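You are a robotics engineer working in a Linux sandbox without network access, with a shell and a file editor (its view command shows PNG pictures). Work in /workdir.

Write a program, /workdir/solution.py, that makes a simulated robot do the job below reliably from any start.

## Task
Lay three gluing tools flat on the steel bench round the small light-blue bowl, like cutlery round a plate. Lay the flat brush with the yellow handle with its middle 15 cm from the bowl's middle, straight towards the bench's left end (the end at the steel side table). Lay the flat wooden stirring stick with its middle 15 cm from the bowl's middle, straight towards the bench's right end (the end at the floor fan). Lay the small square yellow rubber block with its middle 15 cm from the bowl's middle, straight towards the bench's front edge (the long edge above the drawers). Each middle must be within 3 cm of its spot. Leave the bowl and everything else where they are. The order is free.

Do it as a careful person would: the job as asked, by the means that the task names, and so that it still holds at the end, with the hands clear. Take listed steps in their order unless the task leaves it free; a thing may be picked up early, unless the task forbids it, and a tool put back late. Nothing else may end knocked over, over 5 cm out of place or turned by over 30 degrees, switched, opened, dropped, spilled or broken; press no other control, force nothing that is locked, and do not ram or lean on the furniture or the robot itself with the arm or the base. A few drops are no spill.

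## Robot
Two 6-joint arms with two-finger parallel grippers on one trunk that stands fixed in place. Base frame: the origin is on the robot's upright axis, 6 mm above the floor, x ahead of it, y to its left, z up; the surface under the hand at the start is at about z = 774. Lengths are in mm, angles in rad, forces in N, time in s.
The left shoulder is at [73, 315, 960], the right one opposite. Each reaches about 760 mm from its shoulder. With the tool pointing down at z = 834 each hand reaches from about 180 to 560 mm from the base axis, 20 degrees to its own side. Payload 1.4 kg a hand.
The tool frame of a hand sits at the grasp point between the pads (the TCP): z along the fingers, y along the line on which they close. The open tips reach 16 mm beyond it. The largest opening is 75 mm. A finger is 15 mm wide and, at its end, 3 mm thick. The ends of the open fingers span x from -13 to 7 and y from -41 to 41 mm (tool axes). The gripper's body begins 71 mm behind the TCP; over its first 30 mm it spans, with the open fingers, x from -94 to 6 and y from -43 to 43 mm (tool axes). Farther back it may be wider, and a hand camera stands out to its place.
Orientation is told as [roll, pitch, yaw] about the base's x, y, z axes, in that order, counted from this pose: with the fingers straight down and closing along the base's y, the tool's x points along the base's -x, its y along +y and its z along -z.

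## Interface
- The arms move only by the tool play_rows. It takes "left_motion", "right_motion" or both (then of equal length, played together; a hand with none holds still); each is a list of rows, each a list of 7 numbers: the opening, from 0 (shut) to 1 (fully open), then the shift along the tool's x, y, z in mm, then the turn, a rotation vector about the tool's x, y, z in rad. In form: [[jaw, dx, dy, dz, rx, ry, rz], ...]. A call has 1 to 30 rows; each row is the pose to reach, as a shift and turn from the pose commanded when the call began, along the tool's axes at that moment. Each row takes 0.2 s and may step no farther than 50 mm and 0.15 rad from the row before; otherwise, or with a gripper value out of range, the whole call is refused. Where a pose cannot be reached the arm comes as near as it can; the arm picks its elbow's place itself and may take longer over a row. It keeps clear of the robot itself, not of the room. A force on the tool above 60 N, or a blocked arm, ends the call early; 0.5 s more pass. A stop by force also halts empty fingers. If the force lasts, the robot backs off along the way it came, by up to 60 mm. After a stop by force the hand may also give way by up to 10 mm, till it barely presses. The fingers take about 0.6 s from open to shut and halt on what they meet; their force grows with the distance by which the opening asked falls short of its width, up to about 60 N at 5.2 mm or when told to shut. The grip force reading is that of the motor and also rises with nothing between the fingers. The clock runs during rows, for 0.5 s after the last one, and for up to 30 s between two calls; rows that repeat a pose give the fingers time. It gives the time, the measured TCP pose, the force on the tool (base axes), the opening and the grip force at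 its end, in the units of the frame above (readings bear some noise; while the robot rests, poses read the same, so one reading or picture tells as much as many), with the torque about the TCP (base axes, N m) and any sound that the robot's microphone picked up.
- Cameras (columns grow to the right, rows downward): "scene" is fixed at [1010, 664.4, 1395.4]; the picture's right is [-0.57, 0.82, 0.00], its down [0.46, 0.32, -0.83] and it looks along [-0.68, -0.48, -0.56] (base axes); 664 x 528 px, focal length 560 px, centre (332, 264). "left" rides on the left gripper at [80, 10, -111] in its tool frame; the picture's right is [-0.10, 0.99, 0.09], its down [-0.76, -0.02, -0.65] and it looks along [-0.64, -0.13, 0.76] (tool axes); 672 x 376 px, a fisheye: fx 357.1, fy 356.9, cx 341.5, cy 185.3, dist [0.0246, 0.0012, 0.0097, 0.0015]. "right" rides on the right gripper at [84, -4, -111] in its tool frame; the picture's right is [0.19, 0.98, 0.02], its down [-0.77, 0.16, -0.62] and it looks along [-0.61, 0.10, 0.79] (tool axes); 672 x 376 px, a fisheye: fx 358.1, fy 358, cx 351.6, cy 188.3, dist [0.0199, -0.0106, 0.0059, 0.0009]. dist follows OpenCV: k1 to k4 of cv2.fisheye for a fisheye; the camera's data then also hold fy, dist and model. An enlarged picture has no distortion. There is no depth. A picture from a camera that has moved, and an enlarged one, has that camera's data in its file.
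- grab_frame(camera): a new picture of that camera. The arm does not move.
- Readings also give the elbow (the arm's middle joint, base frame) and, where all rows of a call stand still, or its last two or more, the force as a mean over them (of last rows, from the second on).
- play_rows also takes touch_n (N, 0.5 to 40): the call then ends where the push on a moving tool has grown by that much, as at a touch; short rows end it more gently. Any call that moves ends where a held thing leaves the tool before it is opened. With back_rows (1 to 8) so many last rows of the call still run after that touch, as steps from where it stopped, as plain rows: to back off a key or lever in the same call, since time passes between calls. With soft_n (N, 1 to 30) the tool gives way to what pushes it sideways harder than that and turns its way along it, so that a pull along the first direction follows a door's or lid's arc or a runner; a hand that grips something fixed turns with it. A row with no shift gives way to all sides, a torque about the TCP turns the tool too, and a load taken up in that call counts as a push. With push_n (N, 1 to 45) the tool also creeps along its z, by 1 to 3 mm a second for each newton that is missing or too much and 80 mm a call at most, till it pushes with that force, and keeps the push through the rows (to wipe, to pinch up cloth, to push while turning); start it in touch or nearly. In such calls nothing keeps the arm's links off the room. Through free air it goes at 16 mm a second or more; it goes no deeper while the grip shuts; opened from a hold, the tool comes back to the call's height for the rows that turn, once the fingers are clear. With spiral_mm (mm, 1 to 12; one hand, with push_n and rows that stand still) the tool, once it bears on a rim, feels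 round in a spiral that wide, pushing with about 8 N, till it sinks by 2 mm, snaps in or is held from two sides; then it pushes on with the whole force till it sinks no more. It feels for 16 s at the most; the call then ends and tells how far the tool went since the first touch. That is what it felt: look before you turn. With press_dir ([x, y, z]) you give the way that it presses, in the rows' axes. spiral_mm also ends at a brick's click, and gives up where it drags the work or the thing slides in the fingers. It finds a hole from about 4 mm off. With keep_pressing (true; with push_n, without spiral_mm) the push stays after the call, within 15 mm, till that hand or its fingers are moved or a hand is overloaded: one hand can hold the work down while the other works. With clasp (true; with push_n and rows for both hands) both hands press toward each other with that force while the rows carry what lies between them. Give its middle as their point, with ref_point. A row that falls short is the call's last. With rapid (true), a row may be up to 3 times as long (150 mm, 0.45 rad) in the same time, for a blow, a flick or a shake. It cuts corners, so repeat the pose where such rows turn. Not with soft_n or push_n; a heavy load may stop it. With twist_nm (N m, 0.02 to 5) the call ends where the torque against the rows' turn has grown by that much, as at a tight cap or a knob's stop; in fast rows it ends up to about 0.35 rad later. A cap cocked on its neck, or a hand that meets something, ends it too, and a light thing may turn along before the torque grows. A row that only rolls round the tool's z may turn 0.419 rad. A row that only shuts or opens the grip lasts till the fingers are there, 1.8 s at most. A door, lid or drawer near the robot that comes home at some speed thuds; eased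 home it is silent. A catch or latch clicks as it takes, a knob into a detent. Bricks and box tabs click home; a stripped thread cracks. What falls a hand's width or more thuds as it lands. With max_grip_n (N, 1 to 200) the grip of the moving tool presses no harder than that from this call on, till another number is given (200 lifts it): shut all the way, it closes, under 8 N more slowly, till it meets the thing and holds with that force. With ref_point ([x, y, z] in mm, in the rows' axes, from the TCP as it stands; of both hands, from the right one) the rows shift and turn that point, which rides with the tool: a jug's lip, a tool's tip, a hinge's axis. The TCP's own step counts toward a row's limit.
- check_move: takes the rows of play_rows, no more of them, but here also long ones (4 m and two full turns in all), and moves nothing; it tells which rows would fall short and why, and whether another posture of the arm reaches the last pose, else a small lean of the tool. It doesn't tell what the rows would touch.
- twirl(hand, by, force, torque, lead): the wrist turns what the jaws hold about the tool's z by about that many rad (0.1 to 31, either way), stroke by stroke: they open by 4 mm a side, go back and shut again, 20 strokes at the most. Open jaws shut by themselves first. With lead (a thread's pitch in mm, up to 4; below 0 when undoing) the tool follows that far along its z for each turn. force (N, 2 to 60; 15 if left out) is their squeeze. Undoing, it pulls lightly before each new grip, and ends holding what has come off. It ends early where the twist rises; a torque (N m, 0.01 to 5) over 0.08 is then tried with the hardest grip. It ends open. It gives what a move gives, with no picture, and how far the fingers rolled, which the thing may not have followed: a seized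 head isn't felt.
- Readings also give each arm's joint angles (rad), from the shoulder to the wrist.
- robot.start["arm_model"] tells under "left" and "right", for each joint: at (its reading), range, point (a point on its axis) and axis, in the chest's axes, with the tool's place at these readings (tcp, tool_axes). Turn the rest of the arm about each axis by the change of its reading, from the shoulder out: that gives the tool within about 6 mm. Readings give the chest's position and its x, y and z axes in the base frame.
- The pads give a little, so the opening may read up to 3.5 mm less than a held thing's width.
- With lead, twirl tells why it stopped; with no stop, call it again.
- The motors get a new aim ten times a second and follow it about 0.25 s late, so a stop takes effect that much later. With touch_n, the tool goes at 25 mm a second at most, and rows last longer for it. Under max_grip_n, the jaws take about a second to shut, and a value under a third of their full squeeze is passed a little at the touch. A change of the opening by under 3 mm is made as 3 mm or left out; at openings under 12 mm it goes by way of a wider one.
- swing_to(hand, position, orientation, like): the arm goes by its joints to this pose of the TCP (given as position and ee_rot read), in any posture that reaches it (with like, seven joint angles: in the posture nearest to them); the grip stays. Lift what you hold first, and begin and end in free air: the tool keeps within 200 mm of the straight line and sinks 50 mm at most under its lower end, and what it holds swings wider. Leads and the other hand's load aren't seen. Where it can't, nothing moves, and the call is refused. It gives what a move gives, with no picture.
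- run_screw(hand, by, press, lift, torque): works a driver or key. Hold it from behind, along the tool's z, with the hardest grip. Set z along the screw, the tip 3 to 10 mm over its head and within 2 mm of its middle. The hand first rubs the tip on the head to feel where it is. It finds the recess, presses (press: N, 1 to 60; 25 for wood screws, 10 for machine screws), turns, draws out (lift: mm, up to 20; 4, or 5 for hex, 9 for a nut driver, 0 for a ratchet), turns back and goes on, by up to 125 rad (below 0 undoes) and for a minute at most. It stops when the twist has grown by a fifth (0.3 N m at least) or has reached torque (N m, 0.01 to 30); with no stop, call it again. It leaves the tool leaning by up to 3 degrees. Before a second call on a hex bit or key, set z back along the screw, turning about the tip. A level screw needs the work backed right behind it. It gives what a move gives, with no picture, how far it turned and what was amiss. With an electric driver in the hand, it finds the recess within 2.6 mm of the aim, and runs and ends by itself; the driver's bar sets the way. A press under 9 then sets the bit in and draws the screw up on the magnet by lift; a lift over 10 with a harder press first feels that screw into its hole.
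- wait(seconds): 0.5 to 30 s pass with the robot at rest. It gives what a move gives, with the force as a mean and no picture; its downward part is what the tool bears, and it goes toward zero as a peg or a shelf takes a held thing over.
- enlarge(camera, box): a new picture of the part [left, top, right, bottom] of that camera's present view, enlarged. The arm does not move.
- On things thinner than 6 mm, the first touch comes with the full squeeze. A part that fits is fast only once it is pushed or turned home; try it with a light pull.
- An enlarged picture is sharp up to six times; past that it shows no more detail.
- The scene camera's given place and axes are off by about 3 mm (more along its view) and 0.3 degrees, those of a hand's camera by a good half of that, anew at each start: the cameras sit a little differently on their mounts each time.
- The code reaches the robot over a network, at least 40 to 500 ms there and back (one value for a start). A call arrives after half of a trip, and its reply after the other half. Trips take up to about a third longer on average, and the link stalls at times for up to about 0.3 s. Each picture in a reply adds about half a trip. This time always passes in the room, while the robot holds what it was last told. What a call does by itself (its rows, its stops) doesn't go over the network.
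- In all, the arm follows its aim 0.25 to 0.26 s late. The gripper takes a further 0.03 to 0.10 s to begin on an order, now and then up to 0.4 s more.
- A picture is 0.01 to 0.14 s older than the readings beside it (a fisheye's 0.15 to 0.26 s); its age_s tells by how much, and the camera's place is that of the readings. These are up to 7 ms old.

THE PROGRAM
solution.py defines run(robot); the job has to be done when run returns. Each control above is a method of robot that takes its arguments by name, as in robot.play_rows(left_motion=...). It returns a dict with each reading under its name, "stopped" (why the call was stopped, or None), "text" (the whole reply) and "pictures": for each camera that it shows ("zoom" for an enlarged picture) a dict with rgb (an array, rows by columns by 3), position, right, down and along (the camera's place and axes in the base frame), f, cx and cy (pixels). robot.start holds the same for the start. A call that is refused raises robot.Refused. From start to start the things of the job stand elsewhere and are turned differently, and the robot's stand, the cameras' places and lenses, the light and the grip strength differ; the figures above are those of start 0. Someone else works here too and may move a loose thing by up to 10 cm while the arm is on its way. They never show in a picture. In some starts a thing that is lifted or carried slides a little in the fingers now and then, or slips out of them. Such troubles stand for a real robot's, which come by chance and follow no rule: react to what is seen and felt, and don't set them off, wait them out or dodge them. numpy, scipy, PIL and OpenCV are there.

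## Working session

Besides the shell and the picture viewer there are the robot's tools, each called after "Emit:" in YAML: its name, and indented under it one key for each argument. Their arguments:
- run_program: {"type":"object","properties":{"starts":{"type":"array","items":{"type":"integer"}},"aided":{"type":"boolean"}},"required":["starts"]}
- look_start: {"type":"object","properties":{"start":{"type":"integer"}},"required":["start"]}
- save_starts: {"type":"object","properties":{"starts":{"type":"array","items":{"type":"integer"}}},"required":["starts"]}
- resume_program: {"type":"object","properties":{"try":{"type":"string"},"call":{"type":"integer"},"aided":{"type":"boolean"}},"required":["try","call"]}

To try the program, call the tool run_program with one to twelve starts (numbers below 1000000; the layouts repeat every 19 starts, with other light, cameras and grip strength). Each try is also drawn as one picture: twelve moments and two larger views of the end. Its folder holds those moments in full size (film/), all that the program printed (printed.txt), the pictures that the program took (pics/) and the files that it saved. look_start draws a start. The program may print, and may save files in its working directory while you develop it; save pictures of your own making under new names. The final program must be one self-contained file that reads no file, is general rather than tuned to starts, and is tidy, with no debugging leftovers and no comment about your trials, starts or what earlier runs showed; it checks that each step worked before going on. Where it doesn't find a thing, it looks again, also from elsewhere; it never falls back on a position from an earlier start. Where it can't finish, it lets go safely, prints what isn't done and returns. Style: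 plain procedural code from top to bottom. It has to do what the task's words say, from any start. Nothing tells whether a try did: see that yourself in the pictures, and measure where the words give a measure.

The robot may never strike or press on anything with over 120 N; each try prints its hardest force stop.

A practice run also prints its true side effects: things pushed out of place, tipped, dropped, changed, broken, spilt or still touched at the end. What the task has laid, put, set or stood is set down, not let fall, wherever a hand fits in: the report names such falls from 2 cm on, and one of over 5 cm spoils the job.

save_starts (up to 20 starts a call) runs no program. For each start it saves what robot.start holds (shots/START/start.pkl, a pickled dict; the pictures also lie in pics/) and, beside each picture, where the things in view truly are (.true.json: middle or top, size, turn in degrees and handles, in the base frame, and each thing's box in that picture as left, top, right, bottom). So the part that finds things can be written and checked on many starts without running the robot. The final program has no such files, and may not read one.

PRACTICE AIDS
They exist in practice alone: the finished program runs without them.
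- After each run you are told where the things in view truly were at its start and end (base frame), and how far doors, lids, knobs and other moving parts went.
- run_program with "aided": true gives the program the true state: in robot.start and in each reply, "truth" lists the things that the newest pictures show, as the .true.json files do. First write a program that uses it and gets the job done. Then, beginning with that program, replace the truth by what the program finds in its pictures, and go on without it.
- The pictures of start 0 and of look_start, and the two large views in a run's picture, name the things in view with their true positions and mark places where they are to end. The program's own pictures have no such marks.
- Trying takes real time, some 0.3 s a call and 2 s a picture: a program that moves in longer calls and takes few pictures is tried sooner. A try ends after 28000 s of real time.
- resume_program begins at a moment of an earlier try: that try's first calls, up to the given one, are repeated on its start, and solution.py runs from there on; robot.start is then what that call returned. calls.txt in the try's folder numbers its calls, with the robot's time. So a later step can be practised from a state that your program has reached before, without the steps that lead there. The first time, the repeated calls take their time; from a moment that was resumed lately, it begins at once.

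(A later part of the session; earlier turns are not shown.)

View /workdir/runs/002_start0/film.png

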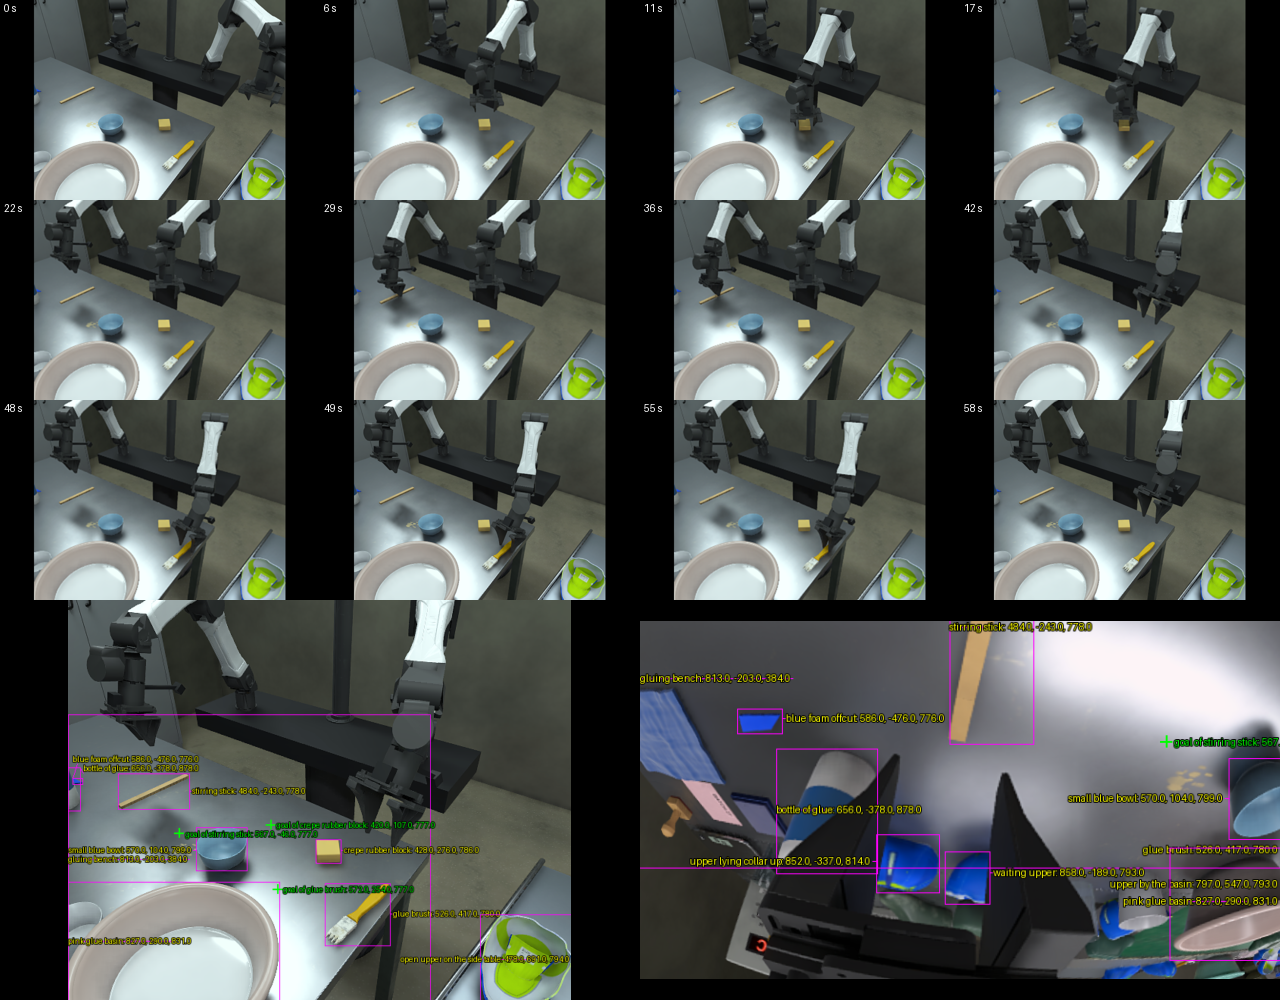

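```bash
cd /workdir; cat > dev/mont.py <<'E'
import sys,cv2,numpy as np,os
out=sys.argv[1]; n=int(sys.argv[2]); fs=sys.argv[3:]
ims=[]
for f in fs:
    im=cv2.imread(f); im=cv2.resize(im,(660,int(im.shape[0]*660/im.shape[1])),interpolation=cv2.INTER_AREA); cv2.putText(im,'/'.join(f.split('/')[1:2]+f.split('/')[-1:]),(5,20),0,0.6,(0,0,255),2); ims.append(im)
rows=[]
for k in range(0,len(ims),n):
    g=ims[k:k+n]; H=max(i.shape[0] for i in g)
    g=[np.pad(i,((0,H-i.shape[0]),(0,0),(0,0))) for i in g]
    while len(g)<n: g.append(g[0]*0)
    rows.append(np.hstack(g))
cv2.imwrite(out,np.vstack(rows))
E
P=runs/002_start0/pics; python3 dev/mont.py dev/m1.png 3 $P/007_left.png $P/028_right.png $P/050_left.png $P/010_left.png $P/031_right.png $P/053_left.png $P/012_left.png $P/034_right.png $P/056_left.png $P/017_left.png $P/039_right.png $P/061_left.png;  python3 dev/mont.py dev/m2.png 3 $P/*zoom.png
```

```text
(no output)
```

View /workdir/dev/m1.png

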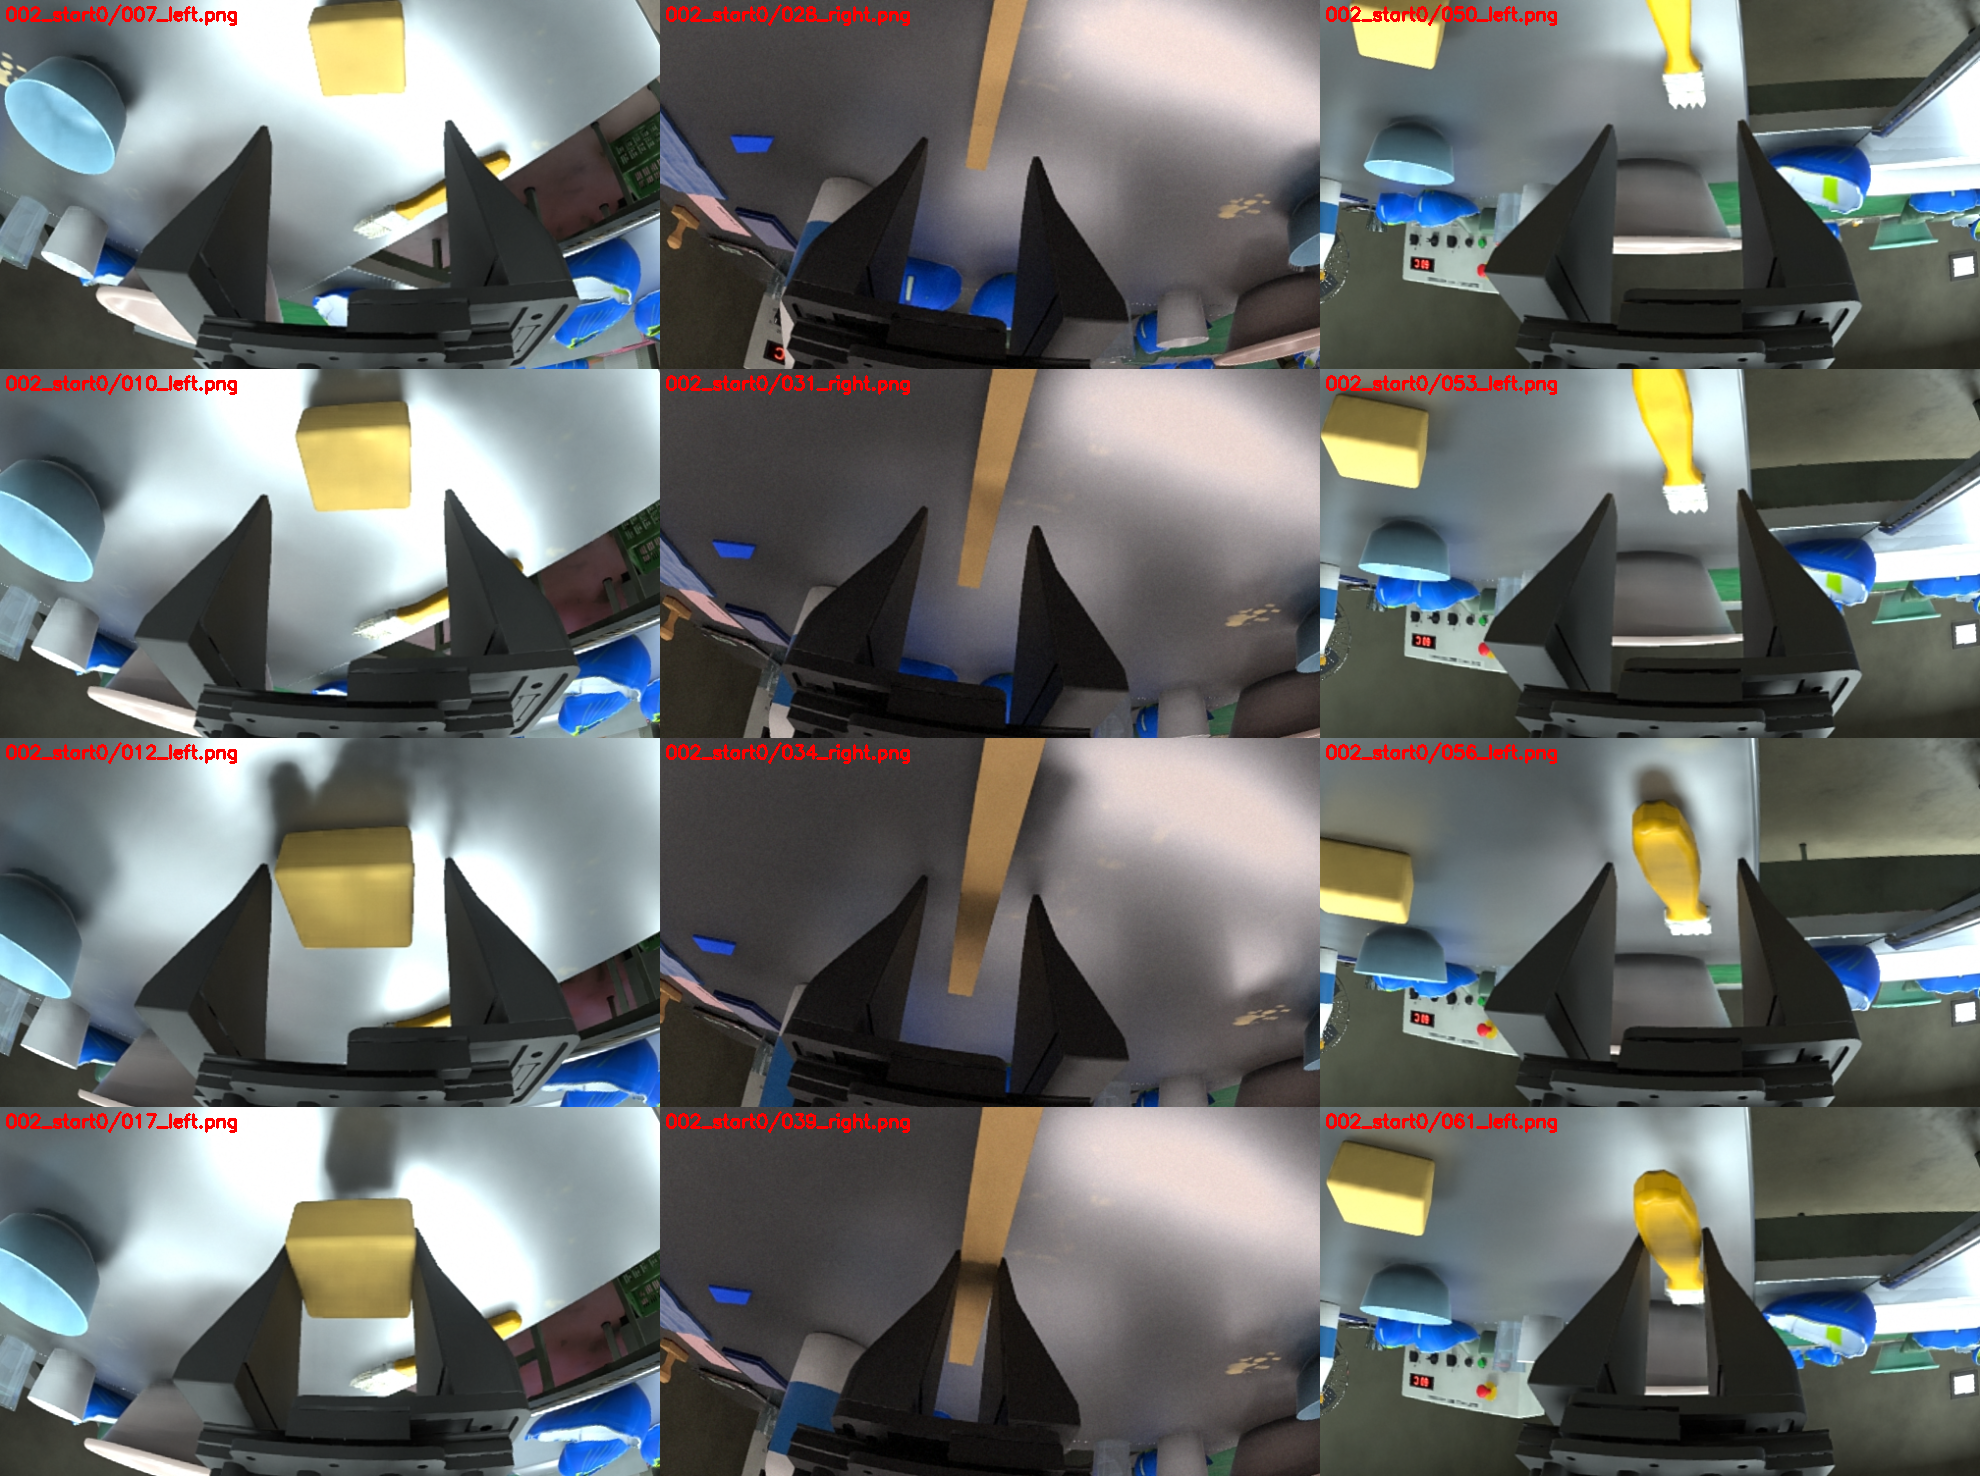

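View /workdir/dev/m2.png

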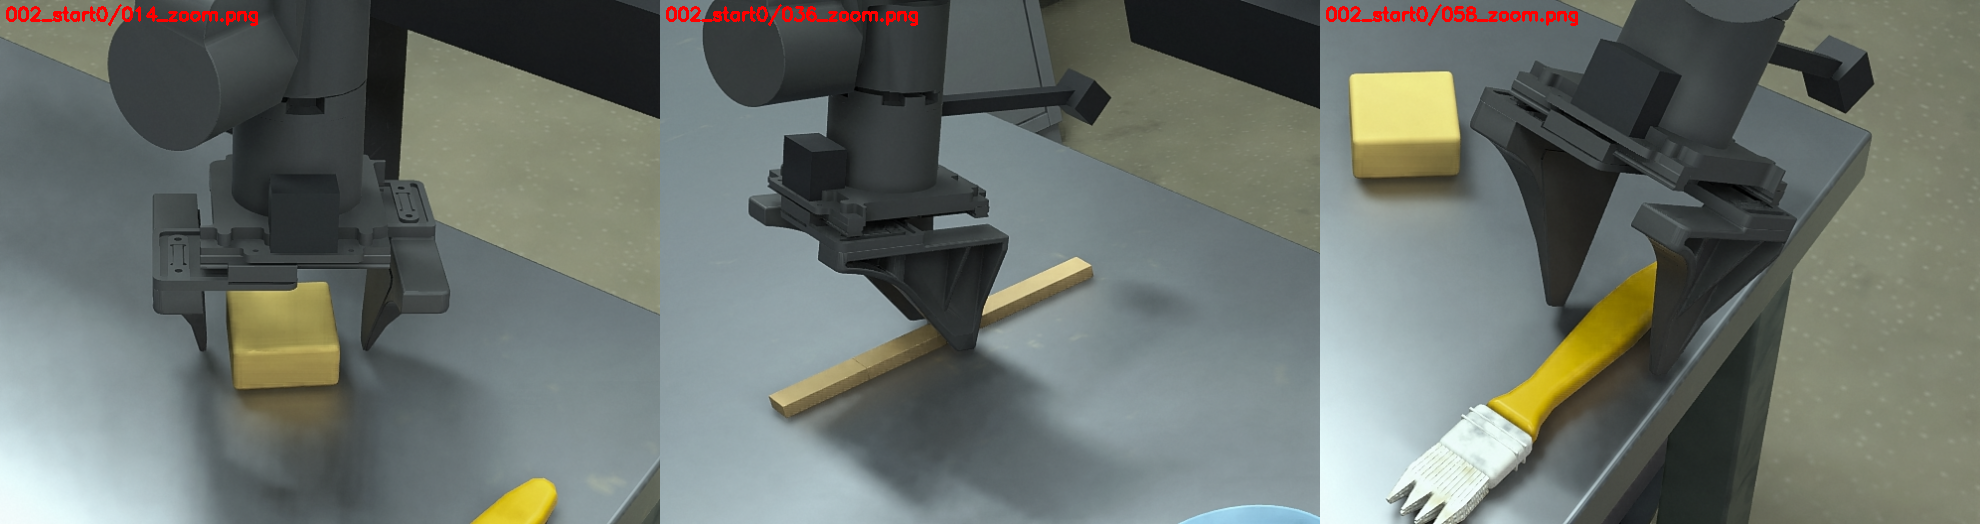

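Emit:
save_starts:
  starts: [20,21,22,23,24,25,26,27,28,29,30,31,32,33,34,35,36,37,38,39]

```text
shots/20: start.pkl, pics/000_scene.true.json, pics/000_right.true.json, pics/000_left.true.json
shots/21: start.pkl, pics/000_scene.true.json, pics/000_right.true.json, pics/000_left.true.json
shots/22: start.pkl, pics/000_scene.true.json, pics/000_right.true.json, pics/000_left.true.json
shots/23: start.pkl, pics/000_scene.true.json, pics/000_right.true.json, pics/000_left.true.json
shots/24: start.pkl, pics/000_scene.true.json, pics/000_right.true.json, pics/000_left.true.json
shots/25: start.pkl, pics/000_scene.true.json, pics/000_right.true.json, pics/000_left.true.json
shots/26: start.pkl, pics/000_scene.true.json, pics/000_right.true.json, pics/000_left.true.json
shots/27: start.pkl, pics/000_scene.true.json, pics/000_right.true.json, pics/000_left.true.json
shots/28: start.pkl, pics/000_scene.true.json, pics/000_right.true.json, pics/000_left.true.json
shots/29: start.pkl, pics/000_scene.true.json, pics/000_right.true.json, pics/000_left.true.json
shots/30: start.pkl, pics/000_scene.true.json, pics/000_right.true.json, pics/000_left.true.json
shots/31: start.pkl, pics/000_scene.true.json, pics/000_right.true.json, pics/000_left.true.json
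shots/32: start.pkl, pics/000_scene.true.json, pics/000_right.true.json, pics/000_left.true.json
shots/33: start.pkl, pics/000_scene.true.json, pics/000_right.true.json, pics/000_left.true.json
shots/34: start.pkl, pics/000_scene.true.json, pics/000_right.true.json, pics/000_left.true.json
shots/35: start.pkl, pics/000_scene.true.json, pics/000_right.true.json, pics/000_left.true.json
shots/36: start.pkl, pics/000_scene.true.json, pics/000_right.true.json, pics/000_left.true.json
shots/37: start.pkl, pics/000_scene.true.json, pics/000_right.true.json, pics/000_left.true.json
shots/38: start.pkl, pics/000_scene.true.json, pics/000_right.true.json, pics/000_left.true.json
shots/39: start.pkl, pics/000_scene.true.json, pics/000_right.true.json, pics/000_left.true.json
```

Emit:
save_starts:
  starts: [40,41,42,43,44,45,46,47,48,49,50,51,52,53,54,55,56,57,58,59]

```text
shots/40: start.pkl, pics/000_scene.true.json, pics/000_right.true.json, pics/000_left.true.json
shots/41: start.pkl, pics/000_scene.true.json, pics/000_right.true.json, pics/000_left.true.json
shots/42: start.pkl, pics/000_scene.true.json, pics/000_right.true.json, pics/000_left.true.json
shots/43: start.pkl, pics/000_scene.true.json, pics/000_right.true.json, pics/000_left.true.json
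shots/44: start.pkl, pics/000_scene.true.json, pics/000_right.true.json, pics/000_left.true.json
shots/45: start.pkl, pics/000_scene.true.json, pics/000_right.true.json, pics/000_left.true.json
shots/46: start.pkl, pics/000_scene.true.json, pics/000_right.true.json, pics/000_left.true.json
shots/47: start.pkl, pics/000_scene.true.json, pics/000_right.true.json, pics/000_left.true.json
shots/48: start.pkl, pics/000_scene.true.json, pics/000_right.true.json, pics/000_left.true.json
shots/49: start.pkl, pics/000_scene.true.json, pics/000_right.true.json, pics/000_left.true.json
shots/50: start.pkl, pics/000_scene.true.json, pics/000_right.true.json, pics/000_left.true.json
shots/51: start.pkl, pics/000_scene.true.json, pics/000_right.true.json, pics/000_left.true.json
shots/52: start.pkl, pics/000_scene.true.json, pics/000_right.true.json, pics/000_left.true.json
shots/53: start.pkl, pics/000_scene.true.json, pics/000_right.true.json, pics/000_left.true.json
shots/54: start.pkl, pics/000_scene.true.json, pics/000_right.true.json, pics/000_left.true.json
shots/55: start.pkl, pics/000_scene.true.json, pics/000_right.true.json, pics/000_left.true.json
shots/56: start.pkl, pics/000_scene.true.json, pics/000_right.true.json, pics/000_left.true.json
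shots/57: start.pkl, pics/000_scene.true.json, pics/000_right.true.json, pics/000_left.true.json
shots/58: start.pkl, pics/000_scene.true.json, pics/000_right.true.json, pics/000_left.true.json
shots/59: start.pkl, pics/000_scene.true.json, pics/000_right.true.json, pics/000_left.true.json
```

Emit:
save_starts:
  starts: [5000,5001,5002,5003,5004,5005,5006,5007,5008,5009,5010,5011,5012,5013,5014,5015,5016,5017,5018,5019]

```text
shots/5000: start.pkl, pics/000_scene.true.json, pics/000_right.true.json, pics/000_left.true.json
shots/5001: start.pkl, pics/000_scene.true.json, pics/000_right.true.json, pics/000_left.true.json
shots/5002: start.pkl, pics/000_scene.true.json, pics/000_right.true.json, pics/000_left.true.json
shots/5003: start.pkl, pics/000_scene.true.json, pics/000_right.true.json, pics/000_left.true.json
shots/5004: start.pkl, pics/000_scene.true.json, pics/000_right.true.json, pics/000_left.true.json
shots/5005: start.pkl, pics/000_scene.true.json, pics/000_right.true.json, pics/000_left.true.json
shots/5006: start.pkl, pics/000_scene.true.json, pics/000_right.true.json, pics/000_left.true.json
shots/5007: start.pkl, pics/000_scene.true.json, pics/000_right.true.json, pics/000_left.true.json
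shots/5008: start.pkl, pics/000_scene.true.json, pics/000_right.true.json, pics/000_left.true.json
shots/5009: start.pkl, pics/000_scene.true.json, pics/000_right.true.json, pics/000_left.true.json
shots/5010: start.pkl, pics/000_scene.true.json, pics/000_right.true.json, pics/000_left.true.json
shots/5011: start.pkl, pics/000_scene.true.json, pics/000_right.true.json, pics/000_left.true.json
shots/5012: start.pkl, pics/000_scene.true.json, pics/000_right.true.json, pics/000_left.true.json
shots/5013: start.pkl, pics/000_scene.true.json, pics/000_right.true.json, pics/000_left.true.json
shots/5014: start.pkl, pics/000_scene.true.json, pics/000_right.true.json, pics/000_left.true.json
shots/5015: start.pkl, pics/000_scene.true.json, pics/000_right.true.json, pics/000_left.true.json
shots/5016: start.pkl, pics/000_scene.true.json, pics/000_right.true.json, pics/000_left.true.json
shots/5017: start.pkl, pics/000_scene.true.json, pics/000_right.true.json, pics/000_left.true.json
shots/5018: start.pkl, pics/000_scene.true.json, pics/000_right.true.json, pics/000_left.true.json
shots/5019: start.pkl, pics/000_scene.true.json, pics/000_right.true.json, pics/000_left.true.json
```

Emit:
save_starts:
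  starts: [900000,900001,900002,900003,900004,900005,900006,900007,900008,900009,900010,900011,900012,900013,900014,900015,900016,900017,900018,900019]

```text
shots/900000: start.pkl, pics/000_scene.true.json, pics/000_right.true.json, pics/000_left.true.json
shots/900001: start.pkl, pics/000_scene.true.json, pics/000_right.true.json, pics/000_left.true.json
shots/900002: start.pkl, pics/000_scene.true.json, pics/000_right.true.json, pics/000_left.true.json
shots/900003: start.pkl, pics/000_scene.true.json, pics/000_right.true.json, pics/000_left.true.json
shots/900004: start.pkl, pics/000_scene.true.json, pics/000_right.true.json, pics/000_left.true.json
shots/900005: start.pkl, pics/000_scene.true.json, pics/000_right.true.json, pics/000_left.true.json
shots/900006: start.pkl, pics/000_scene.true.json, pics/000_right.true.json, pics/000_left.true.json
shots/900007: start.pkl, pics/000_scene.true.json, pics/000_right.true.json, pics/000_left.true.json
shots/900008: start.pkl, pics/000_scene.true.json, pics/000_right.true.json, pics/000_left.true.json
shots/900009: start.pkl, pics/000_scene.true.json, pics/000_right.true.json, pics/000_left.true.json
shots/900010: start.pkl, pics/000_scene.true.json, pics/000_right.true.json, pics/000_left.true.json
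shots/900011: start.pkl, pics/000_scene.true.json, pics/000_right.true.json, pics/000_left.true.json
shots/900012: start.pkl, pics/000_scene.true.json, pics/000_right.true.json, pics/000_left.true.json
shots/900013: start.pkl, pics/000_scene.true.json, pics/000_right.true.json, pics/000_left.true.json
shots/900014: start.pkl, pics/000_scene.true.json, pics/000_right.true.json, pics/000_left.true.json
shots/900015: start.pkl, pics/000_scene.true.json, pics/000_right.true.json, pics/000_left.true.json
shots/900016: start.pkl, pics/000_scene.true.json, pics/000_right.true.json, pics/000_left.true.json
shots/900017: start.pkl, pics/000_scene.true.json, pics/000_right.true.json, pics/000_left.true.json
shots/900018: start.pkl, pics/000_scene.true.json, pics/000_right.true.json, pics/000_left.true.json
shots/900019: start.pkl, pics/000_scene.true.json, pics/000_right.true.json, pics/000_left.true.json
```

```bash
cd /workdir; cat > dev/data.py <<'E'
import pickle,json,os,numpy as np
NAMES={'block':'crepe rubber block','brush':'glue brush','stick':'stirring stick','bowl':'small blue bowl','bench':'gluing bench'}
def starts(): return sorted(int(s) for s in os.listdir('/workdir/shots'))
def load(s):
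    d=pickle.load(open(f'/workdir/shots/{s}/start.pkl','rb'))
    T={}
    for c in ('scene','left','right'):
        for t in json.load(open(f'/workdir/shots/{s}/pics/000_{c}.true.json'))['things']:
            T.setdefault(t['name'],t)
    for k,n in NAMES.items():
        if n in T: T[k]=T.pop(n)
    return d,T
E
cat > dev/bf.py <<'E'
from data import *
for s in sorted(starts(),key=lambda s:(s%19,s)):
    d,T=load(s); b=T['bench']; a=np.radians(b['yaw']+90); n=np.array([np.cos(a),np.sin(a)]); l=np.array([-n[1],n[0]])
    o=np.array(b['centre'][:2])-535*n
    f=lambda p:'(%4d,%4d)'%((np.array(p[:2])-o)@n,(np.array(p[:2])-o)@l)
    print('%2d %6d'%(s%19,s),'yaw %4d z %d'%(b['yaw']+90,b['foot_top_z'][1]),'rob',f([0,0]),*[k+f(T[k]['centre'])+'%4d %s'%(T[k]['yaw']-b['yaw']-90,int(T[k]['size'][0])) if k in T else k+' -' for k in ('block','brush','stick','bowl')],*[k[:9]+f(T[k]['centre']) for k in T if k not in NAMES and 'side table' not in k])
E
cd dev; python3 bf.py | awk '{k=$1; $2=""; if(!(($0) in seen)){print; seen[$0]=1}}'
```

```text
0  yaw -1 z 774 rob (-281, 188) block( 135, 470) -50 50 brush( 231, 609) -6 177 stick( 202, -45) -5 200 bowl( 286, 302) -90 104
1  yaw 6 z 775 rob (-273, 207) block( 44, 404) 97 50 brush( 152, 627) 18 177 stick( 142,-265) -16 200 bowl( 266, 181) -90 104
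1  yaw 6 z 775 rob (-273, 206) block( 44, 403) 97 50 brush( 152, 626) 18 177 stick( 142,-266) -16 200 bowl( 266, 180) -90 104
2  yaw 7 z 773 rob (-267, 158) block( 155, 387) 82 50 brush( 75, 455) 3 177 stick( 82,-149) -4 200 bowl( 288, 259) -90 104
3  yaw 2 z 779 rob (-285, 175) block( 160, 417) 117 50 brush( 278, 557) 21 177 stick( 100, 46) -36 200 bowl( 305, 259) -90 104
4  yaw 4 z 776 rob (-222, 169) block( 63, 380) 106 50 brush( 151, 623) -9 177 stick( 123,-143) -34 200 bowl( 317, 197) -90 104
5  yaw 6 z 775 rob (-295, 167) block( 31, 269) -15 50 brush( 120, 539) 28 177 stick( 148,-174) -22 200 bowl( 251, 182) -90 104
5  yaw 6 z 775 rob (-294, 168) block( 31, 270) -15 50 brush( 120, 540) 28 177 stick( 148,-173) -22 200 bowl( 251, 182) -90 104
6  yaw -44 z 787 rob (-470, 376) block( 51, 460) 163 50 brush( 223, 545) -5 177 stick( 195, -30) -16 200 bowl( 307, 280) -90 104
6  yaw -44 z 787 rob (-470, 376) block( 51, 460) 163 50 brush( 222, 546) -5 177 stick( 196, -29) -16 200 bowl( 307, 280) -90 104
7  yaw 41 z 783 rob (-469, 189) block( 131, 475) 34 50 brush( 188, 570) 27 177 stick( 77,-137) -7 200 bowl -
8  yaw -6 z 784 rob (-454, 83) block( 122, 263) -15 50 brush( 119, 543) -1 177 stick( 96,-141) -9 200 bowl -
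9  yaw 49 z 782 rob (-486, 251) block( 156, 460) 36 50 brush( 176, 556) 24 177 stick( 169, 48) -25 200 bowl( 311, 287) -90 104
9  yaw 49 z 782 rob (-486, 251) block( 156, 460) 36 50 brush( 176, 556) 24 177 stick( 169, 48) -25 200 bowl -
10  yaw 1 z 771 rob (-287, 219) block( 50, 522) 80 50 brush( 256, 579) -3 177 stick( 181, -98) -39 200 bowl( 268, 300) -90 104
10  yaw 1 z 771 rob (-286, 219) block( 51, 522) 80 50 brush( 257, 579) -3 177 stick( 182, -98) -39 200 bowl( 269, 300) -90 104
11  yaw 5 z 789 rob (-261, 221) block( 47, 413) 126 50 brush( 190, 446) 10 177 stick( 214, 14) -3 200 bowl( 312, 272) -90 104 pink glue( 540, 492)
11  yaw 5 z 789 rob (-261, 222) block( 47, 414) 126 50 brush( 190, 447) 10 177 stick( 214, 15) -3 200 bowl( 312, 272) -90 104
11  yaw 5 z 789 rob (-261, 221) block( 47, 413) 126 50 brush( 190, 446) 10 177 stick( 214, 14) -3 200 bowl( 312, 272) -90 104
12  yaw -6 z 777 rob (-288, 233) block( 40, 388) 151 50 brush( 271, 618) 2 177 stick( 148, 2) -14 200 bowl( 316, 272) -90 104
13  yaw -3 z 772 rob (-245, 218) block( 83, 255) -51 50 brush( 123, 364) 20 177 stick( 193,-129) -15 200 bowl( 284, 177) -90 104 upper by ( 503, 749)
13  yaw -3 z 772 rob (-245, 218) block( 83, 255) -51 50 brush( 123, 364) 20 177 stick( 193,-129) -15 200 bowl( 284, 177) -90 104 screw cap( 415,-201) bottle of( 415,-201) blue foam( 314,-276)
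13  yaw -3 z 772 rob (-245, 218) block( 83, 255) -51 50 brush( 123, 364) 20 177 stick( 193,-129) -15 200 bowl( 284, 177) -90 104
14  yaw -4 z 782 rob (-461, 297) block( 124, 464) 103 50 brush( 168, 573) 12 177 stick( 172, -32) -20 200 bowl( 268, 292) -90 104
14  yaw -4 z 782 rob (-461, 297) block( 124, 464) 103 50 brush( 168, 573) 12 177 stick( 172, -32) -20 200 bowl -
15  yaw -4 z 789 rob (-204, 150) block( 37, 354) 63 50 brush( 275, 475) 23 177 stick( 181,-228) -19 200 bowl( 289, 153) -90 104 screw cap( 403,-196) bottle of( 403,-196) blue foam( 312,-277)
15  yaw -4 z 789 rob (-204, 150) block( 37, 354) 63 50 brush( 275, 475) 23 177 stick( 181,-228) -19 200 bowl( 289, 153) -90 104 screw cap( 403,-196)
16  yaw -6 z 775 rob (-239, 241) block( 94, 348) 135 50 brush( 169, 513) 13 177 stick( 197, -57) -28 200 bowl( 256, 248) -90 104
16  yaw -6 z 775 rob (-239, 241) block( 94, 348) 135 50 brush( 169, 513) 13 177 stick( 197, -57) -28 200 bowl( 256, 248) -90 104 blue foam( 313,-277) screw cap( 424,-240)
17  yaw -3 z 774 rob (-266, 252) block( 72, 324) 183 50 brush( 254, 546) 7 177 stick( 193, 70) -20 200 bowl( 306, 233) -90 104
17  yaw -3 z 774 rob (-266, 252) block( 72, 324) 183 50 brush( 254, 546) 7 177 stick( 193, 70) -20 200 bowl( 306, 233) -90 104 screw cap( 419,-173) bottle of( 419,-173)
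18  yaw 4 z 774 rob (-298, 242) block( 77, 347) 23 50 brush( 143, 553) 24 177 stick( 117, 51) -9 200 bowl( 277, 296) -90 104
```

```bash
cd /workdir; cp solution.py dev/explore1.py; cat > solution.py <<'E'
import numpy as np, pickle
def run(robot):
    r=robot.start; s=r['pictures']['scene']; L=[]
    for t in r['truth']:
        if t['name'] in ('glue brush','small blue bowl','crepe rubber block','stirring stick'):
            v=np.array(t['centre'])-s['position']; u=np.array([v@s['right'],v@s['down']])/(v@s['along'])*s['f']+[s['cx'],s['cy']]
            h=(t['size'][0]/2+25)*s['f']/(v@s['along'])
            box=[int(max(0,u[0]-h*1.25)),int(max(0,u[1]-h)),int(min(664,u[0]+h*1.25)),int(min(528,u[1]+h))]
            g=robot.enlarge(camera='scene',box=box); print(box,g['text'],g['pictures']['zoom']['rgb'].shape)
            L.append((t,g['pictures']['zoom']))
    pickle.dump(L,open('log.pkl','wb'))
    print(robot.check_move(left_motion=[[1,-600,0,0,0,0,0]]))
    print(robot.check_move(left_motion=[[1,-60,0,0,0,0,0]]))
E
```

```text
(no output)
```

Emit:
run_program:
  starts: [8,3,13,6]
  aided: true

```text
start 8: the program ran to its end; ended at 0 s after 5 calls; force stops 0; side effects: none; picture: runs/007_start8/film.png
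truly, at the start (base frame, mm): glue brush middle [619.0, 398.0, 790.0], turned -7.0 degrees; gluing bench middle [975.0, -186.0, 394.0], turned -96.0 degrees; stirring stick middle [524.0, -281.0, 788.0], turned -15.0 degrees; crepe rubber block middle [592.0, 119.0, 796.0], turned -21.0 degrees
truly, at the end (base frame, mm): glue brush middle [619.0, 398.0, 790.0], turned -7.0 degrees; gluing bench middle [975.0, -186.0, 394.0], turned -96.0 degrees; stirring stick middle [524.0, -281.0, 788.0], turned -15.0 degrees; crepe rubber block middle [592.0, 119.0, 796.0], turned -21.0 degrees
[349, 373, 523, 513] 3.77 times; it has an f, cx and cy of its own (528, 664, 3)
[129, 152, 271, 266] 4.63 times; it has an f, cx and cy of its own (528, 664, 3)
[283, 305, 351, 359] 9.76 times; it has an f, cx and cy of its own (528, 664, 3)
{'stopped': None, 'text': 'left hand would fall short: row 1 (row 1: joint 4 at its end (1 is at the shoulder); short by 440.0 mm and 0.0 rad; no clear posture reaches the last pose from here)', 'left hand would fall short': 'row 1 (row 1: joint 4 at its end (1 is at the shoulder); short by 440.0 mm and 0.0 rad; no clear posture reaches the last pose from here)', 'truth': [{'name': 'glue brush', 'centre': [619.0, 398.0, 790.0], 'size': [177.0, 28.0, 12.0], 'yaw': -7.0, 'tilt': 0, 'foot_top_z': [784.0, 796.0]}, {'name': 'gluing bench', 'centre': [975.0, -186.0, 394.0], 'size': [1300.0, 1070.0, 780.0], 'yaw': -96.0, 'tilt': 0, 'foot_top_z': [4.0, 784.0]}, {'name': 'stirring stick', 'centre': [524.0, -281.0, 788.0], 'size': [200.0, 16.0, 8.0], 'yaw': -15.0, 'tilt': 0, 'foot_top_z': [784.0, 792.0]}, {'name': 'crepe rubber block', 'centre': [592.0, 119.0, 796.0], 'size': [50.0, 50.0, 25.0], 'yaw': -21.0, 'tilt': 0, 'foot_top_z': [784.0, 809.0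]}], 'pictures': {}}
{'stopped': None, 'text': 'every row is in reach', 'every row is in reach': '', 'truth': [{'name': 'glue brush', 'centre': [619.0, 398.0, 790.0], 'size': [177.0, 28.0, 12.0], 'yaw': -7.0, 'tilt': 0, 'foot_top_z': [784.0, 796.0]}, {'name': 'gluing bench', 'centre': [975.0, -186.0, 394.0], 'size': [1300.0, 1070.0, 780.0], 'yaw': -96.0, 'tilt': 0, 'foot_top_z': [4.0, 784.0]}, {'name': 'stirring stick', 'centre': [524.0, -281.0, 788.0], 'size': [200.0, 16.0, 8.0], 'yaw': -15.0, 'tilt': 0, 'foot_top_z': [784.0, 792.0]}, {'name': 'crepe rubber block', 'centre': [592.0, 119.0, 796.0], 'size': [50.0, 50.0, 25.0], 'yaw': -21.0, 'tilt': 0, 'foot_top_z': [784.0, 809.0]}], 'pictures': {}}

start 3: the program ran to its end; ended at 2 s after 6 calls; force stops 0; side effects: none; picture: runs/007_start3/film.png
truly, at the start (base frame, mm): glue brush middle [550.0, 401.0, 785.0], turned 23.0 degrees; gluing bench middle [826.0, -147.0, 389.0], turned -88.0 degrees; stirring stick middle [390.0, -116.0, 783.0], turned -34.0 degrees; crepe rubber block middle [437.0, 257.0, 791.0], turned 119.0 degrees; open upper on the side table middle [445.0, 728.0, 799.0]; small blue bowl middle [588.0, 104.0, 804.0], turned -88.0 degrees
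truly, at the end (base frame, mm): glue brush middle [550.0, 401.0, 785.0], turned 23.0 degrees; gluing bench middle [826.0, -147.0, 389.0], turned -88.0 degrees; stirring stick middle [390.0, -116.0, 783.0], turned -34.0 degrees; crepe rubber block middle [437.0, 257.0, 791.0], turned 119.0 degrees; open upper on the side table middle [445.0, 728.0, 799.0]; small blue bowl middle [588.0, 104.0, 804.0], turned -88.0 degrees
1, 437, 368] 7.88 times; it has an f, cx and cy of its own (528, 664, 3)
[184, 277, 315, 382] 5.03 times; it has an f, cx and cy of its own (528, 664, 3)
{'stopped': None, 'text': 'left hand would fall short: row 1 (row 1: joint 4 at its end (1 is at the shoulder); short by 450.0 mm and 0.0 rad; no clear posture reaches the last pose from here)', 'left hand would fall short': 'row 1 (row 1: joint 4 at its end (1 is at the shoulder); short by 450.0 mm and 0.0 rad; no clear posture reaches the last pose from here)', 'truth': [{'name': 'glue brush', 'centre': [550.0, 401.0, 785.0], 'size': [177.0, 28.0, 12.0], 'yaw': 23.0, 'tilt': 0, 'foot_top_z': [779.0, 791.0]}, {'name': 'gluing bench', 'centre': [826.0, -147.0, 389.0], 'size': [1300.0, 1070.0, 780.0], 'yaw': -88.0, 'tilt': 0, 'foot_top_z': [-1.0, 779.0]}, {'name': 'stirring stick', 'centre': [390.0, -116.0, 783.0], 'size': [200.0, 16.0, 8.0], 'yaw': -34.0, 'tilt': 0, 'foot_top_z': [779.0, 787.0]}, {'name': 'crepe rubber block', 'centre': [437.0, 257.0, 791.0], 'size': [50.0, 50.0, 25.0], 'yaw': 119.0, 'tilt': 0, 'foot_top_z': [779.0, 804.0]}, {'name': 'open upper on the side table', 'centre': [445.0, 728.0, 799.0], 'corners': [[553.0, 705.0, 809.0], [545.0, 750.0, 811.0], [398.0, 766.0, 814.0], [399.0, 688.0, 823.0]], 'top_z': 858.0}, {'name': 'small blue bowl', 'centre': [588.0, 104.0, 804.0], 'size':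 [104.0, 101.0, 51.0], 'yaw': -88.0, 'tilt': 0, 'foot_top_z': [779.0, 829.0]}], 'pictures': {}}
{'stopped': None, 'text': 'every row is in reach', 'every row is in reach': '', 'truth': [{'name': 'glue brush', 'centre': [550.0, 401.0, 785.0], 'size': [177.0, 28.0, 12.0], 'yaw': 23.0, 'tilt': 0, 'foot_top_z': [779.0, 791.0]}, {'name': 'gluing bench', 'centre': [826.0, -147.0, 389.0], 'size': [1300.0, 1070.0, 780.0], 'yaw': -88.0, 'tilt': 0, 'foot_top_z': [-1.0, 779.0]}, {'name': 'stirring stick', 'centre': [390.0, -116.0, 783.0], 'size': [200.0, 16.0, 8.0], 'yaw': -34.0, 'tilt': 0, 'foot_top_z': [779.0, 787.0]}, {'name': 'crepe rubber block', 'centre': [437.0, 257.0, 791.0], 'size': [50.0, 50.0, 25.0], 'yaw': 119.0, 'tilt': 0, 'foot_top_z': [779.0, 804.0]}, {'name': 'open upper on the side table', 'centre': [445.0, 728.0, 799.0], 'corners': [[553.0, 705.0, 809.0], [545.0, 750.0, 811.0], [398.0, 766.0, 814.0], [399.0, 688.0, 823.0]], 'top_z': 858.0}, {'name': 'small blue bowl', 'centre': [588.0, 104.0, 804.0], 'size': [104.0, 101.0, 51.0], 'yaw': -88.0, 'tilt': 0, 'foot_top_z': [779.0, 829.0]}], 'pictures': {}}

start 13: the program ran to its end; ended at 2 s after 6 calls; force stops 0; side effects: none; picture: runs/007_start13/film.png
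truly, at the start (base frame, mm): glue brush middle [376.0, 127.0, 778.0], turned 17.0 degrees; gluing bench middle [768.0, -259.0, 382.0], turned -93.0 degrees; stirring stick middle [420.0, -370.0, 776.0], turned -18.0 degrees; crepe rubber block middle [331.0, 20.0, 784.0], turned -54.0 degrees; open upper on the side table middle [462.0, 645.0, 792.0]; small blue bowl middle [527.0, -69.0, 797.0], turned -93.0 degrees; upper by the basin middle [776.0, 491.0, 791.0]
truly, at the end (base frame, mm): glue brush middle [376.0, 127.0, 778.0], turned 17.0 degrees; gluing bench middle [768.0, -259.0, 382.0], turned -93.0 degrees; stirring stick middle [420.0, -370.0, 776.0], turned -18.0 degrees; crepe rubber block middle [331.0, 20.0, 784.0], turned -54.0 degrees; open upper on the side table middle [462.0, 645.0, 792.0]; small blue bowl middle [527.0, -69.0, 797.0], turned -93.0 degrees; upper by the basin middle [776.0, 491.0, 791.0]
 short': 'row 1 (row 1: joint 4 at its end (1 is at the shoulder); short by 514.0 mm and 0.0 rad; no clear posture reaches the last pose from here)', 'truth': [{'name': 'glue brush', 'centre': [376.0, 127.0, 778.0], 'size': [177.0, 28.0, 12.0], 'yaw': 17.0, 'tilt': 0, 'foot_top_z': [772.0, 784.0]}, {'name': 'gluing bench', 'centre': [768.0, -259.0, 382.0], 'size': [1300.0, 1070.0, 780.0], 'yaw': -93.0, 'tilt': 0, 'foot_top_z': [-8.0, 772.0]}, {'name': 'stirring stick', 'centre': [420.0, -370.0, 776.0], 'size': [200.0, 16.0, 8.0], 'yaw': -18.0, 'tilt': 0, 'foot_top_z': [772.0, 780.0]}, {'name': 'crepe rubber block', 'centre': [331.0, 20.0, 784.0], 'size': [50.0, 50.0, 25.0], 'yaw': -54.0, 'tilt': 0, 'foot_top_z': [772.0, 797.0]}, {'name': 'open upper on the side table', 'centre': [462.0, 645.0, 792.0], 'corners': [[567.0, 613.0, 802.0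], [563.0, 658.0, 804.0], [418.0, 687.0, 808.0], [412.0, 609.0, 816.0]], 'top_z': 851.0}, {'name': 'small blue bowl', 'centre': [527.0, -69.0, 797.0], 'size': [104.0, 101.0, 51.0], 'yaw': -93.0, 'tilt': 0, 'foot_top_z': [772.0, 822.0]}, {'name': 'upper by the basin', 'centre': [776.0, 491.0, 791.0], 'corners': [[844.0, 499.0, 819.0], [742.0, 540.0, 807.0], [712.0, 437.0, 805.0], [791.0, 397.0, 799.0]], 'top_z': 850.0}], 'pictures': {}}
{'stopped': None, 'text': 'every row is in reach', 'every row is in reach': '', 'truth': [{'name': 'glue brush', 'centre': [376.0, 127.0, 778.0], 'size': [177.0, 28.0, 12.0], 'yaw': 17.0, 'tilt': 0, 'foot_top_z': [772.0, 784.0]}, {'name': 'gluing bench', 'centre': [768.0, -259.0, 382.0], 'size': [1300.0, 1070.0, 780.0], 'yaw': -93.0, 'tilt': 0, 'foot_top_z': [-8.0, 772.0]}, {'name': 'stirring stick', 'centre': [420.0, -370.0, 776.0], 'size': [200.0, 16.0, 8.0], 'yaw': -18.0, 'tilt': 0, 'foot_top_z': [772.0, 780.0]}, {'name': 'crepe rubber block', 'centre': [331.0, 20.0, 784.0], 'size': [50.0, 50.0, 25.0], 'yaw': -54.0, 'tilt': 0, 'foot_top_z': [772.0, 797.0]}, {'name': 'open upper on the side table', 'centre': [462.0, 645.0, 792.0], 'corners': [[567.0, 613.0, 802.0], [563.0, 658.0, 804.0], [418.0, 687.0, 808.0], [412.0, 609.0, 816.0]], 'top_z': 851.0}, {'name': 'small blue bowl', 'centre': [527.0, -69.0, 797.0], 'size': [104.0, 101.0, 51.0], 'yaw': -93.0, 'tilt': 0, 'foot_top_z': [772.0, 822.0]}, {'name': 'upper by the basin', 'centre': [776.0, 491.0, 791.0], 'corners': [[844.0, 499.0, 819.0], [742.0, 540.0, 807.0], [712.0, 437.0, 805.0], [791.0, 397.0, 799.0]], 'top_z': 850.0}], 'pictures': {}}

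start 6: the program ran to its end; ended at 1 s after 6 calls; force stops 0; side effects: none; picture: runs/007_start6/film.png
truly, at the start (base frame, mm): glue brush middle [617.0, -360.0, 793.0], turned -49.0 degrees; gluing bench middle [462.0, -969.0, 397.0], turned -134.0 degrees; stirring stick middle [197.0, -755.0, 791.0], turned -60.0 degrees; crepe rubber block middle [434.0, -302.0, 799.0], turned 119.0 degrees; small blue bowl middle [493.0, -609.0, 812.0], turned -134.0 degrees
truly, at the end (base frame, mm): glue brush middle [617.0, -360.0, 793.0], turned -49.0 degrees; gluing bench middle [462.0, -969.0, 397.0], turned -134.0 degrees; stirring stick middle [197.0, -755.0, 791.0], turned -60.0 degrees; crepe rubber block middle [434.0, -302.0, 799.0], turned 119.0 degrees; small blue bowl middle [493.0, -609.0, 812.0], turned -134.0 degrees
 own (528, 664, 3)
[358, 228, 478, 324] 5.50 times; it has an f, cx and cy of its own (528, 664, 3)
{'stopped': None, 'text': 'left hand would fall short: row 1 (row 1: joint 4 at its end (1 is at the shoulder); short by 561.0 mm and 0.0 rad; no clear posture reaches the last pose from here)', 'left hand would fall short': 'row 1 (row 1: joint 4 at its end (1 is at the shoulder); short by 561.0 mm and 0.0 rad; no clear posture reaches the last pose from here)', 'truth': [{'name': 'glue brush', 'centre': [617.0, -360.0, 793.0], 'size': [177.0, 28.0, 12.0], 'yaw': -49.0, 'tilt': 0, 'foot_top_z': [787.0, 799.0]}, {'name': 'gluing bench', 'centre': [462.0, -969.0, 397.0], 'size': [1300.0, 1070.0, 780.0], 'yaw': -134.0, 'tilt': 0, 'foot_top_z': [7.0, 787.0]}, {'name': 'stirring stick', 'centre': [197.0, -755.0, 791.0], 'size': [200.0, 16.0, 8.0], 'yaw': -60.0, 'tilt': 0, 'foot_top_z': [787.0, 795.0]}, {'name':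 'crepe rubber block', 'centre': [434.0, -302.0, 799.0], 'size': [50.0, 50.0, 25.0], 'yaw': 119.0, 'tilt': 0, 'foot_top_z': [787.0, 812.0]}, {'name': 'small blue bowl', 'centre': [493.0, -609.0, 812.0], 'size': [104.0, 101.0, 51.0], 'yaw': -134.0, 'tilt': 0, 'foot_top_z': [787.0, 837.0]}], 'pictures': {}}
{'stopped': None, 'text': 'left hand would fall short: row 1 (row 1: joint 4 at its end (1 is at the shoulder); short by 21.0 mm and 0.0 rad; no clear posture reaches the last pose from here; it does with the tool turned by [-0.262, 0.0, 0.0] rad about the base axes)', 'left hand would fall short': 'row 1 (row 1: joint 4 at its end (1 is at the shoulder); short by 21.0 mm and 0.0 rad; no clear posture reaches the last pose from here; it does with the tool turned by [-0.262, 0.0, 0.0] rad about the base axes)', 'truth': [{'name': 'glue brush', 'centre': [617.0, -360.0, 793.0], 'size': [177.0, 28.0, 12.0], 'yaw': -49.0, 'tilt': 0, 'foot_top_z': [787.0, 799.0]}, {'name': 'gluing bench', 'centre': [462.0, -969.0, 397.0], 'size': [1300.0, 1070.0, 780.0], 'yaw': -134.0, 'tilt': 0, 'foot_top_z': [7.0, 787.0]}, {'name': 'stirring stick', 'centre': [197.0, -755.0, 791.0], 'size': [200.0, 16.0, 8.0], 'yaw': -60.0, 'tilt': 0, 'foot_top_z': [787.0, 795.0]}, {'name': 'crepe rubber block', 'centre': [434.0, -302.0, 799.0], 'size': [50.0, 50.0, 25.0], 'yaw': 119.0, 'tilt': 0, 'foot_top_z': [787.0, 812.0]}, {'name': 'small blue bowl', 'centre': [493.0, -609.0, 812.0], 'size': [104.0, 101.0, 51.0], 'yaw': -134.0, 'tilt': 0, 'foot_top_z': [787.0, 837.0]}], 'pictures': {}}
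```

Emit:
look_start:
  start: 8

```text
time: 0.0
left_position: [251.4, 475.3, 980.8]
left_ee_rot: [0.011, 0.002, 0.004]
left_ft_force: [0.1, -0.1, -0.4]
left_torque: [0.04, 0.02, -0.02]
left_finger_gap: 75.0
left_gripper_force: 0.0
left_joint angles: [-0.635, 0.077, 0.0, 1.742, 1.318, 1.58, -0.632]
left_elbow: [93.0, 324.0, 1222.9]
right_position: [262.0, -72.7, 974.8]
right_ee_rot: [0.007, 0.002, 0.002]
right_ft_force: [0.7, -0.4, 0.1]
right_torque: [0.01, 0.03, -0.01]
right_finger_gap: 75.0
right_gripper_force: 0.1
right_joint angles: [0.744, 0.237, 0.0, 1.58, 1.321, 1.566, 0.742]
right_elbow: [120.0, -245.0, 1217.0]
chest position: [0.1, 0.0, 960.0]
chest axes: [[1.0, 0.0, 0.0], [0.0, 1.0, 0.0], [0.0, 0.0, 1.0]]
pictures: runs/008_start8/pics/000_scene.png, runs/008_start8/pics/000_right.png, runs/008_start8/pics/000_left.png
```

```bash
cd /workdir; cat > dev/shape.py <<'E'
import pickle,numpy as np,cv2
rows=[];bw=[]
for s in (8,3,13,6):
    for t,p in pickle.load(open(f'runs/007_start{s}/log.pkl','rb')):
        def pr(P):
            v=P-p['position']; z=v@p['along']; return (v@p['right']/z*p['f']+p['cx']-.5).astype('f'),(v@p['down']/z*p['f']+p['cy']-.5).astype('f')
        c=np.array(t['centre'])
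        if 'brush' in t['name']:
            a=np.radians(t['yaw']); u=np.array([np.cos(a),np.sin(a),0]); w=np.array([-u[1],u[0],0])
            X,Y=np.meshgrid(np.arange(-110,110,.2),np.arange(-25,25,.2))
            im=cv2.remap(p['rgb'],*pr(c+X[...,None]*u+Y[...,None]*w),1)
            for x in range(-100,101,10): cv2.line(im,((x+110)*5,0),((x+110)*5,30 if x%50 else 250),(255,0,0),1)
            for y in (-10,0,10): cv2.line(im,(0,(y+25)*5),(1100,(y+25)*5),(255,0,0),1)
            rows.append(im)
        if 'bowl' in t['name']:
            bw.append(cv2.resize(p['rgb'],(419,333)))
B=np.vstack(bw); B=np.pad(B,((0,1000-len(B)),(0,0),(0,0)))
cv2.imwrite('dev/m1.png',np.hstack([np.vstack(rows),B])[...,::-1])
E
python3 dev/shape.py
```

```text
(no output)
```

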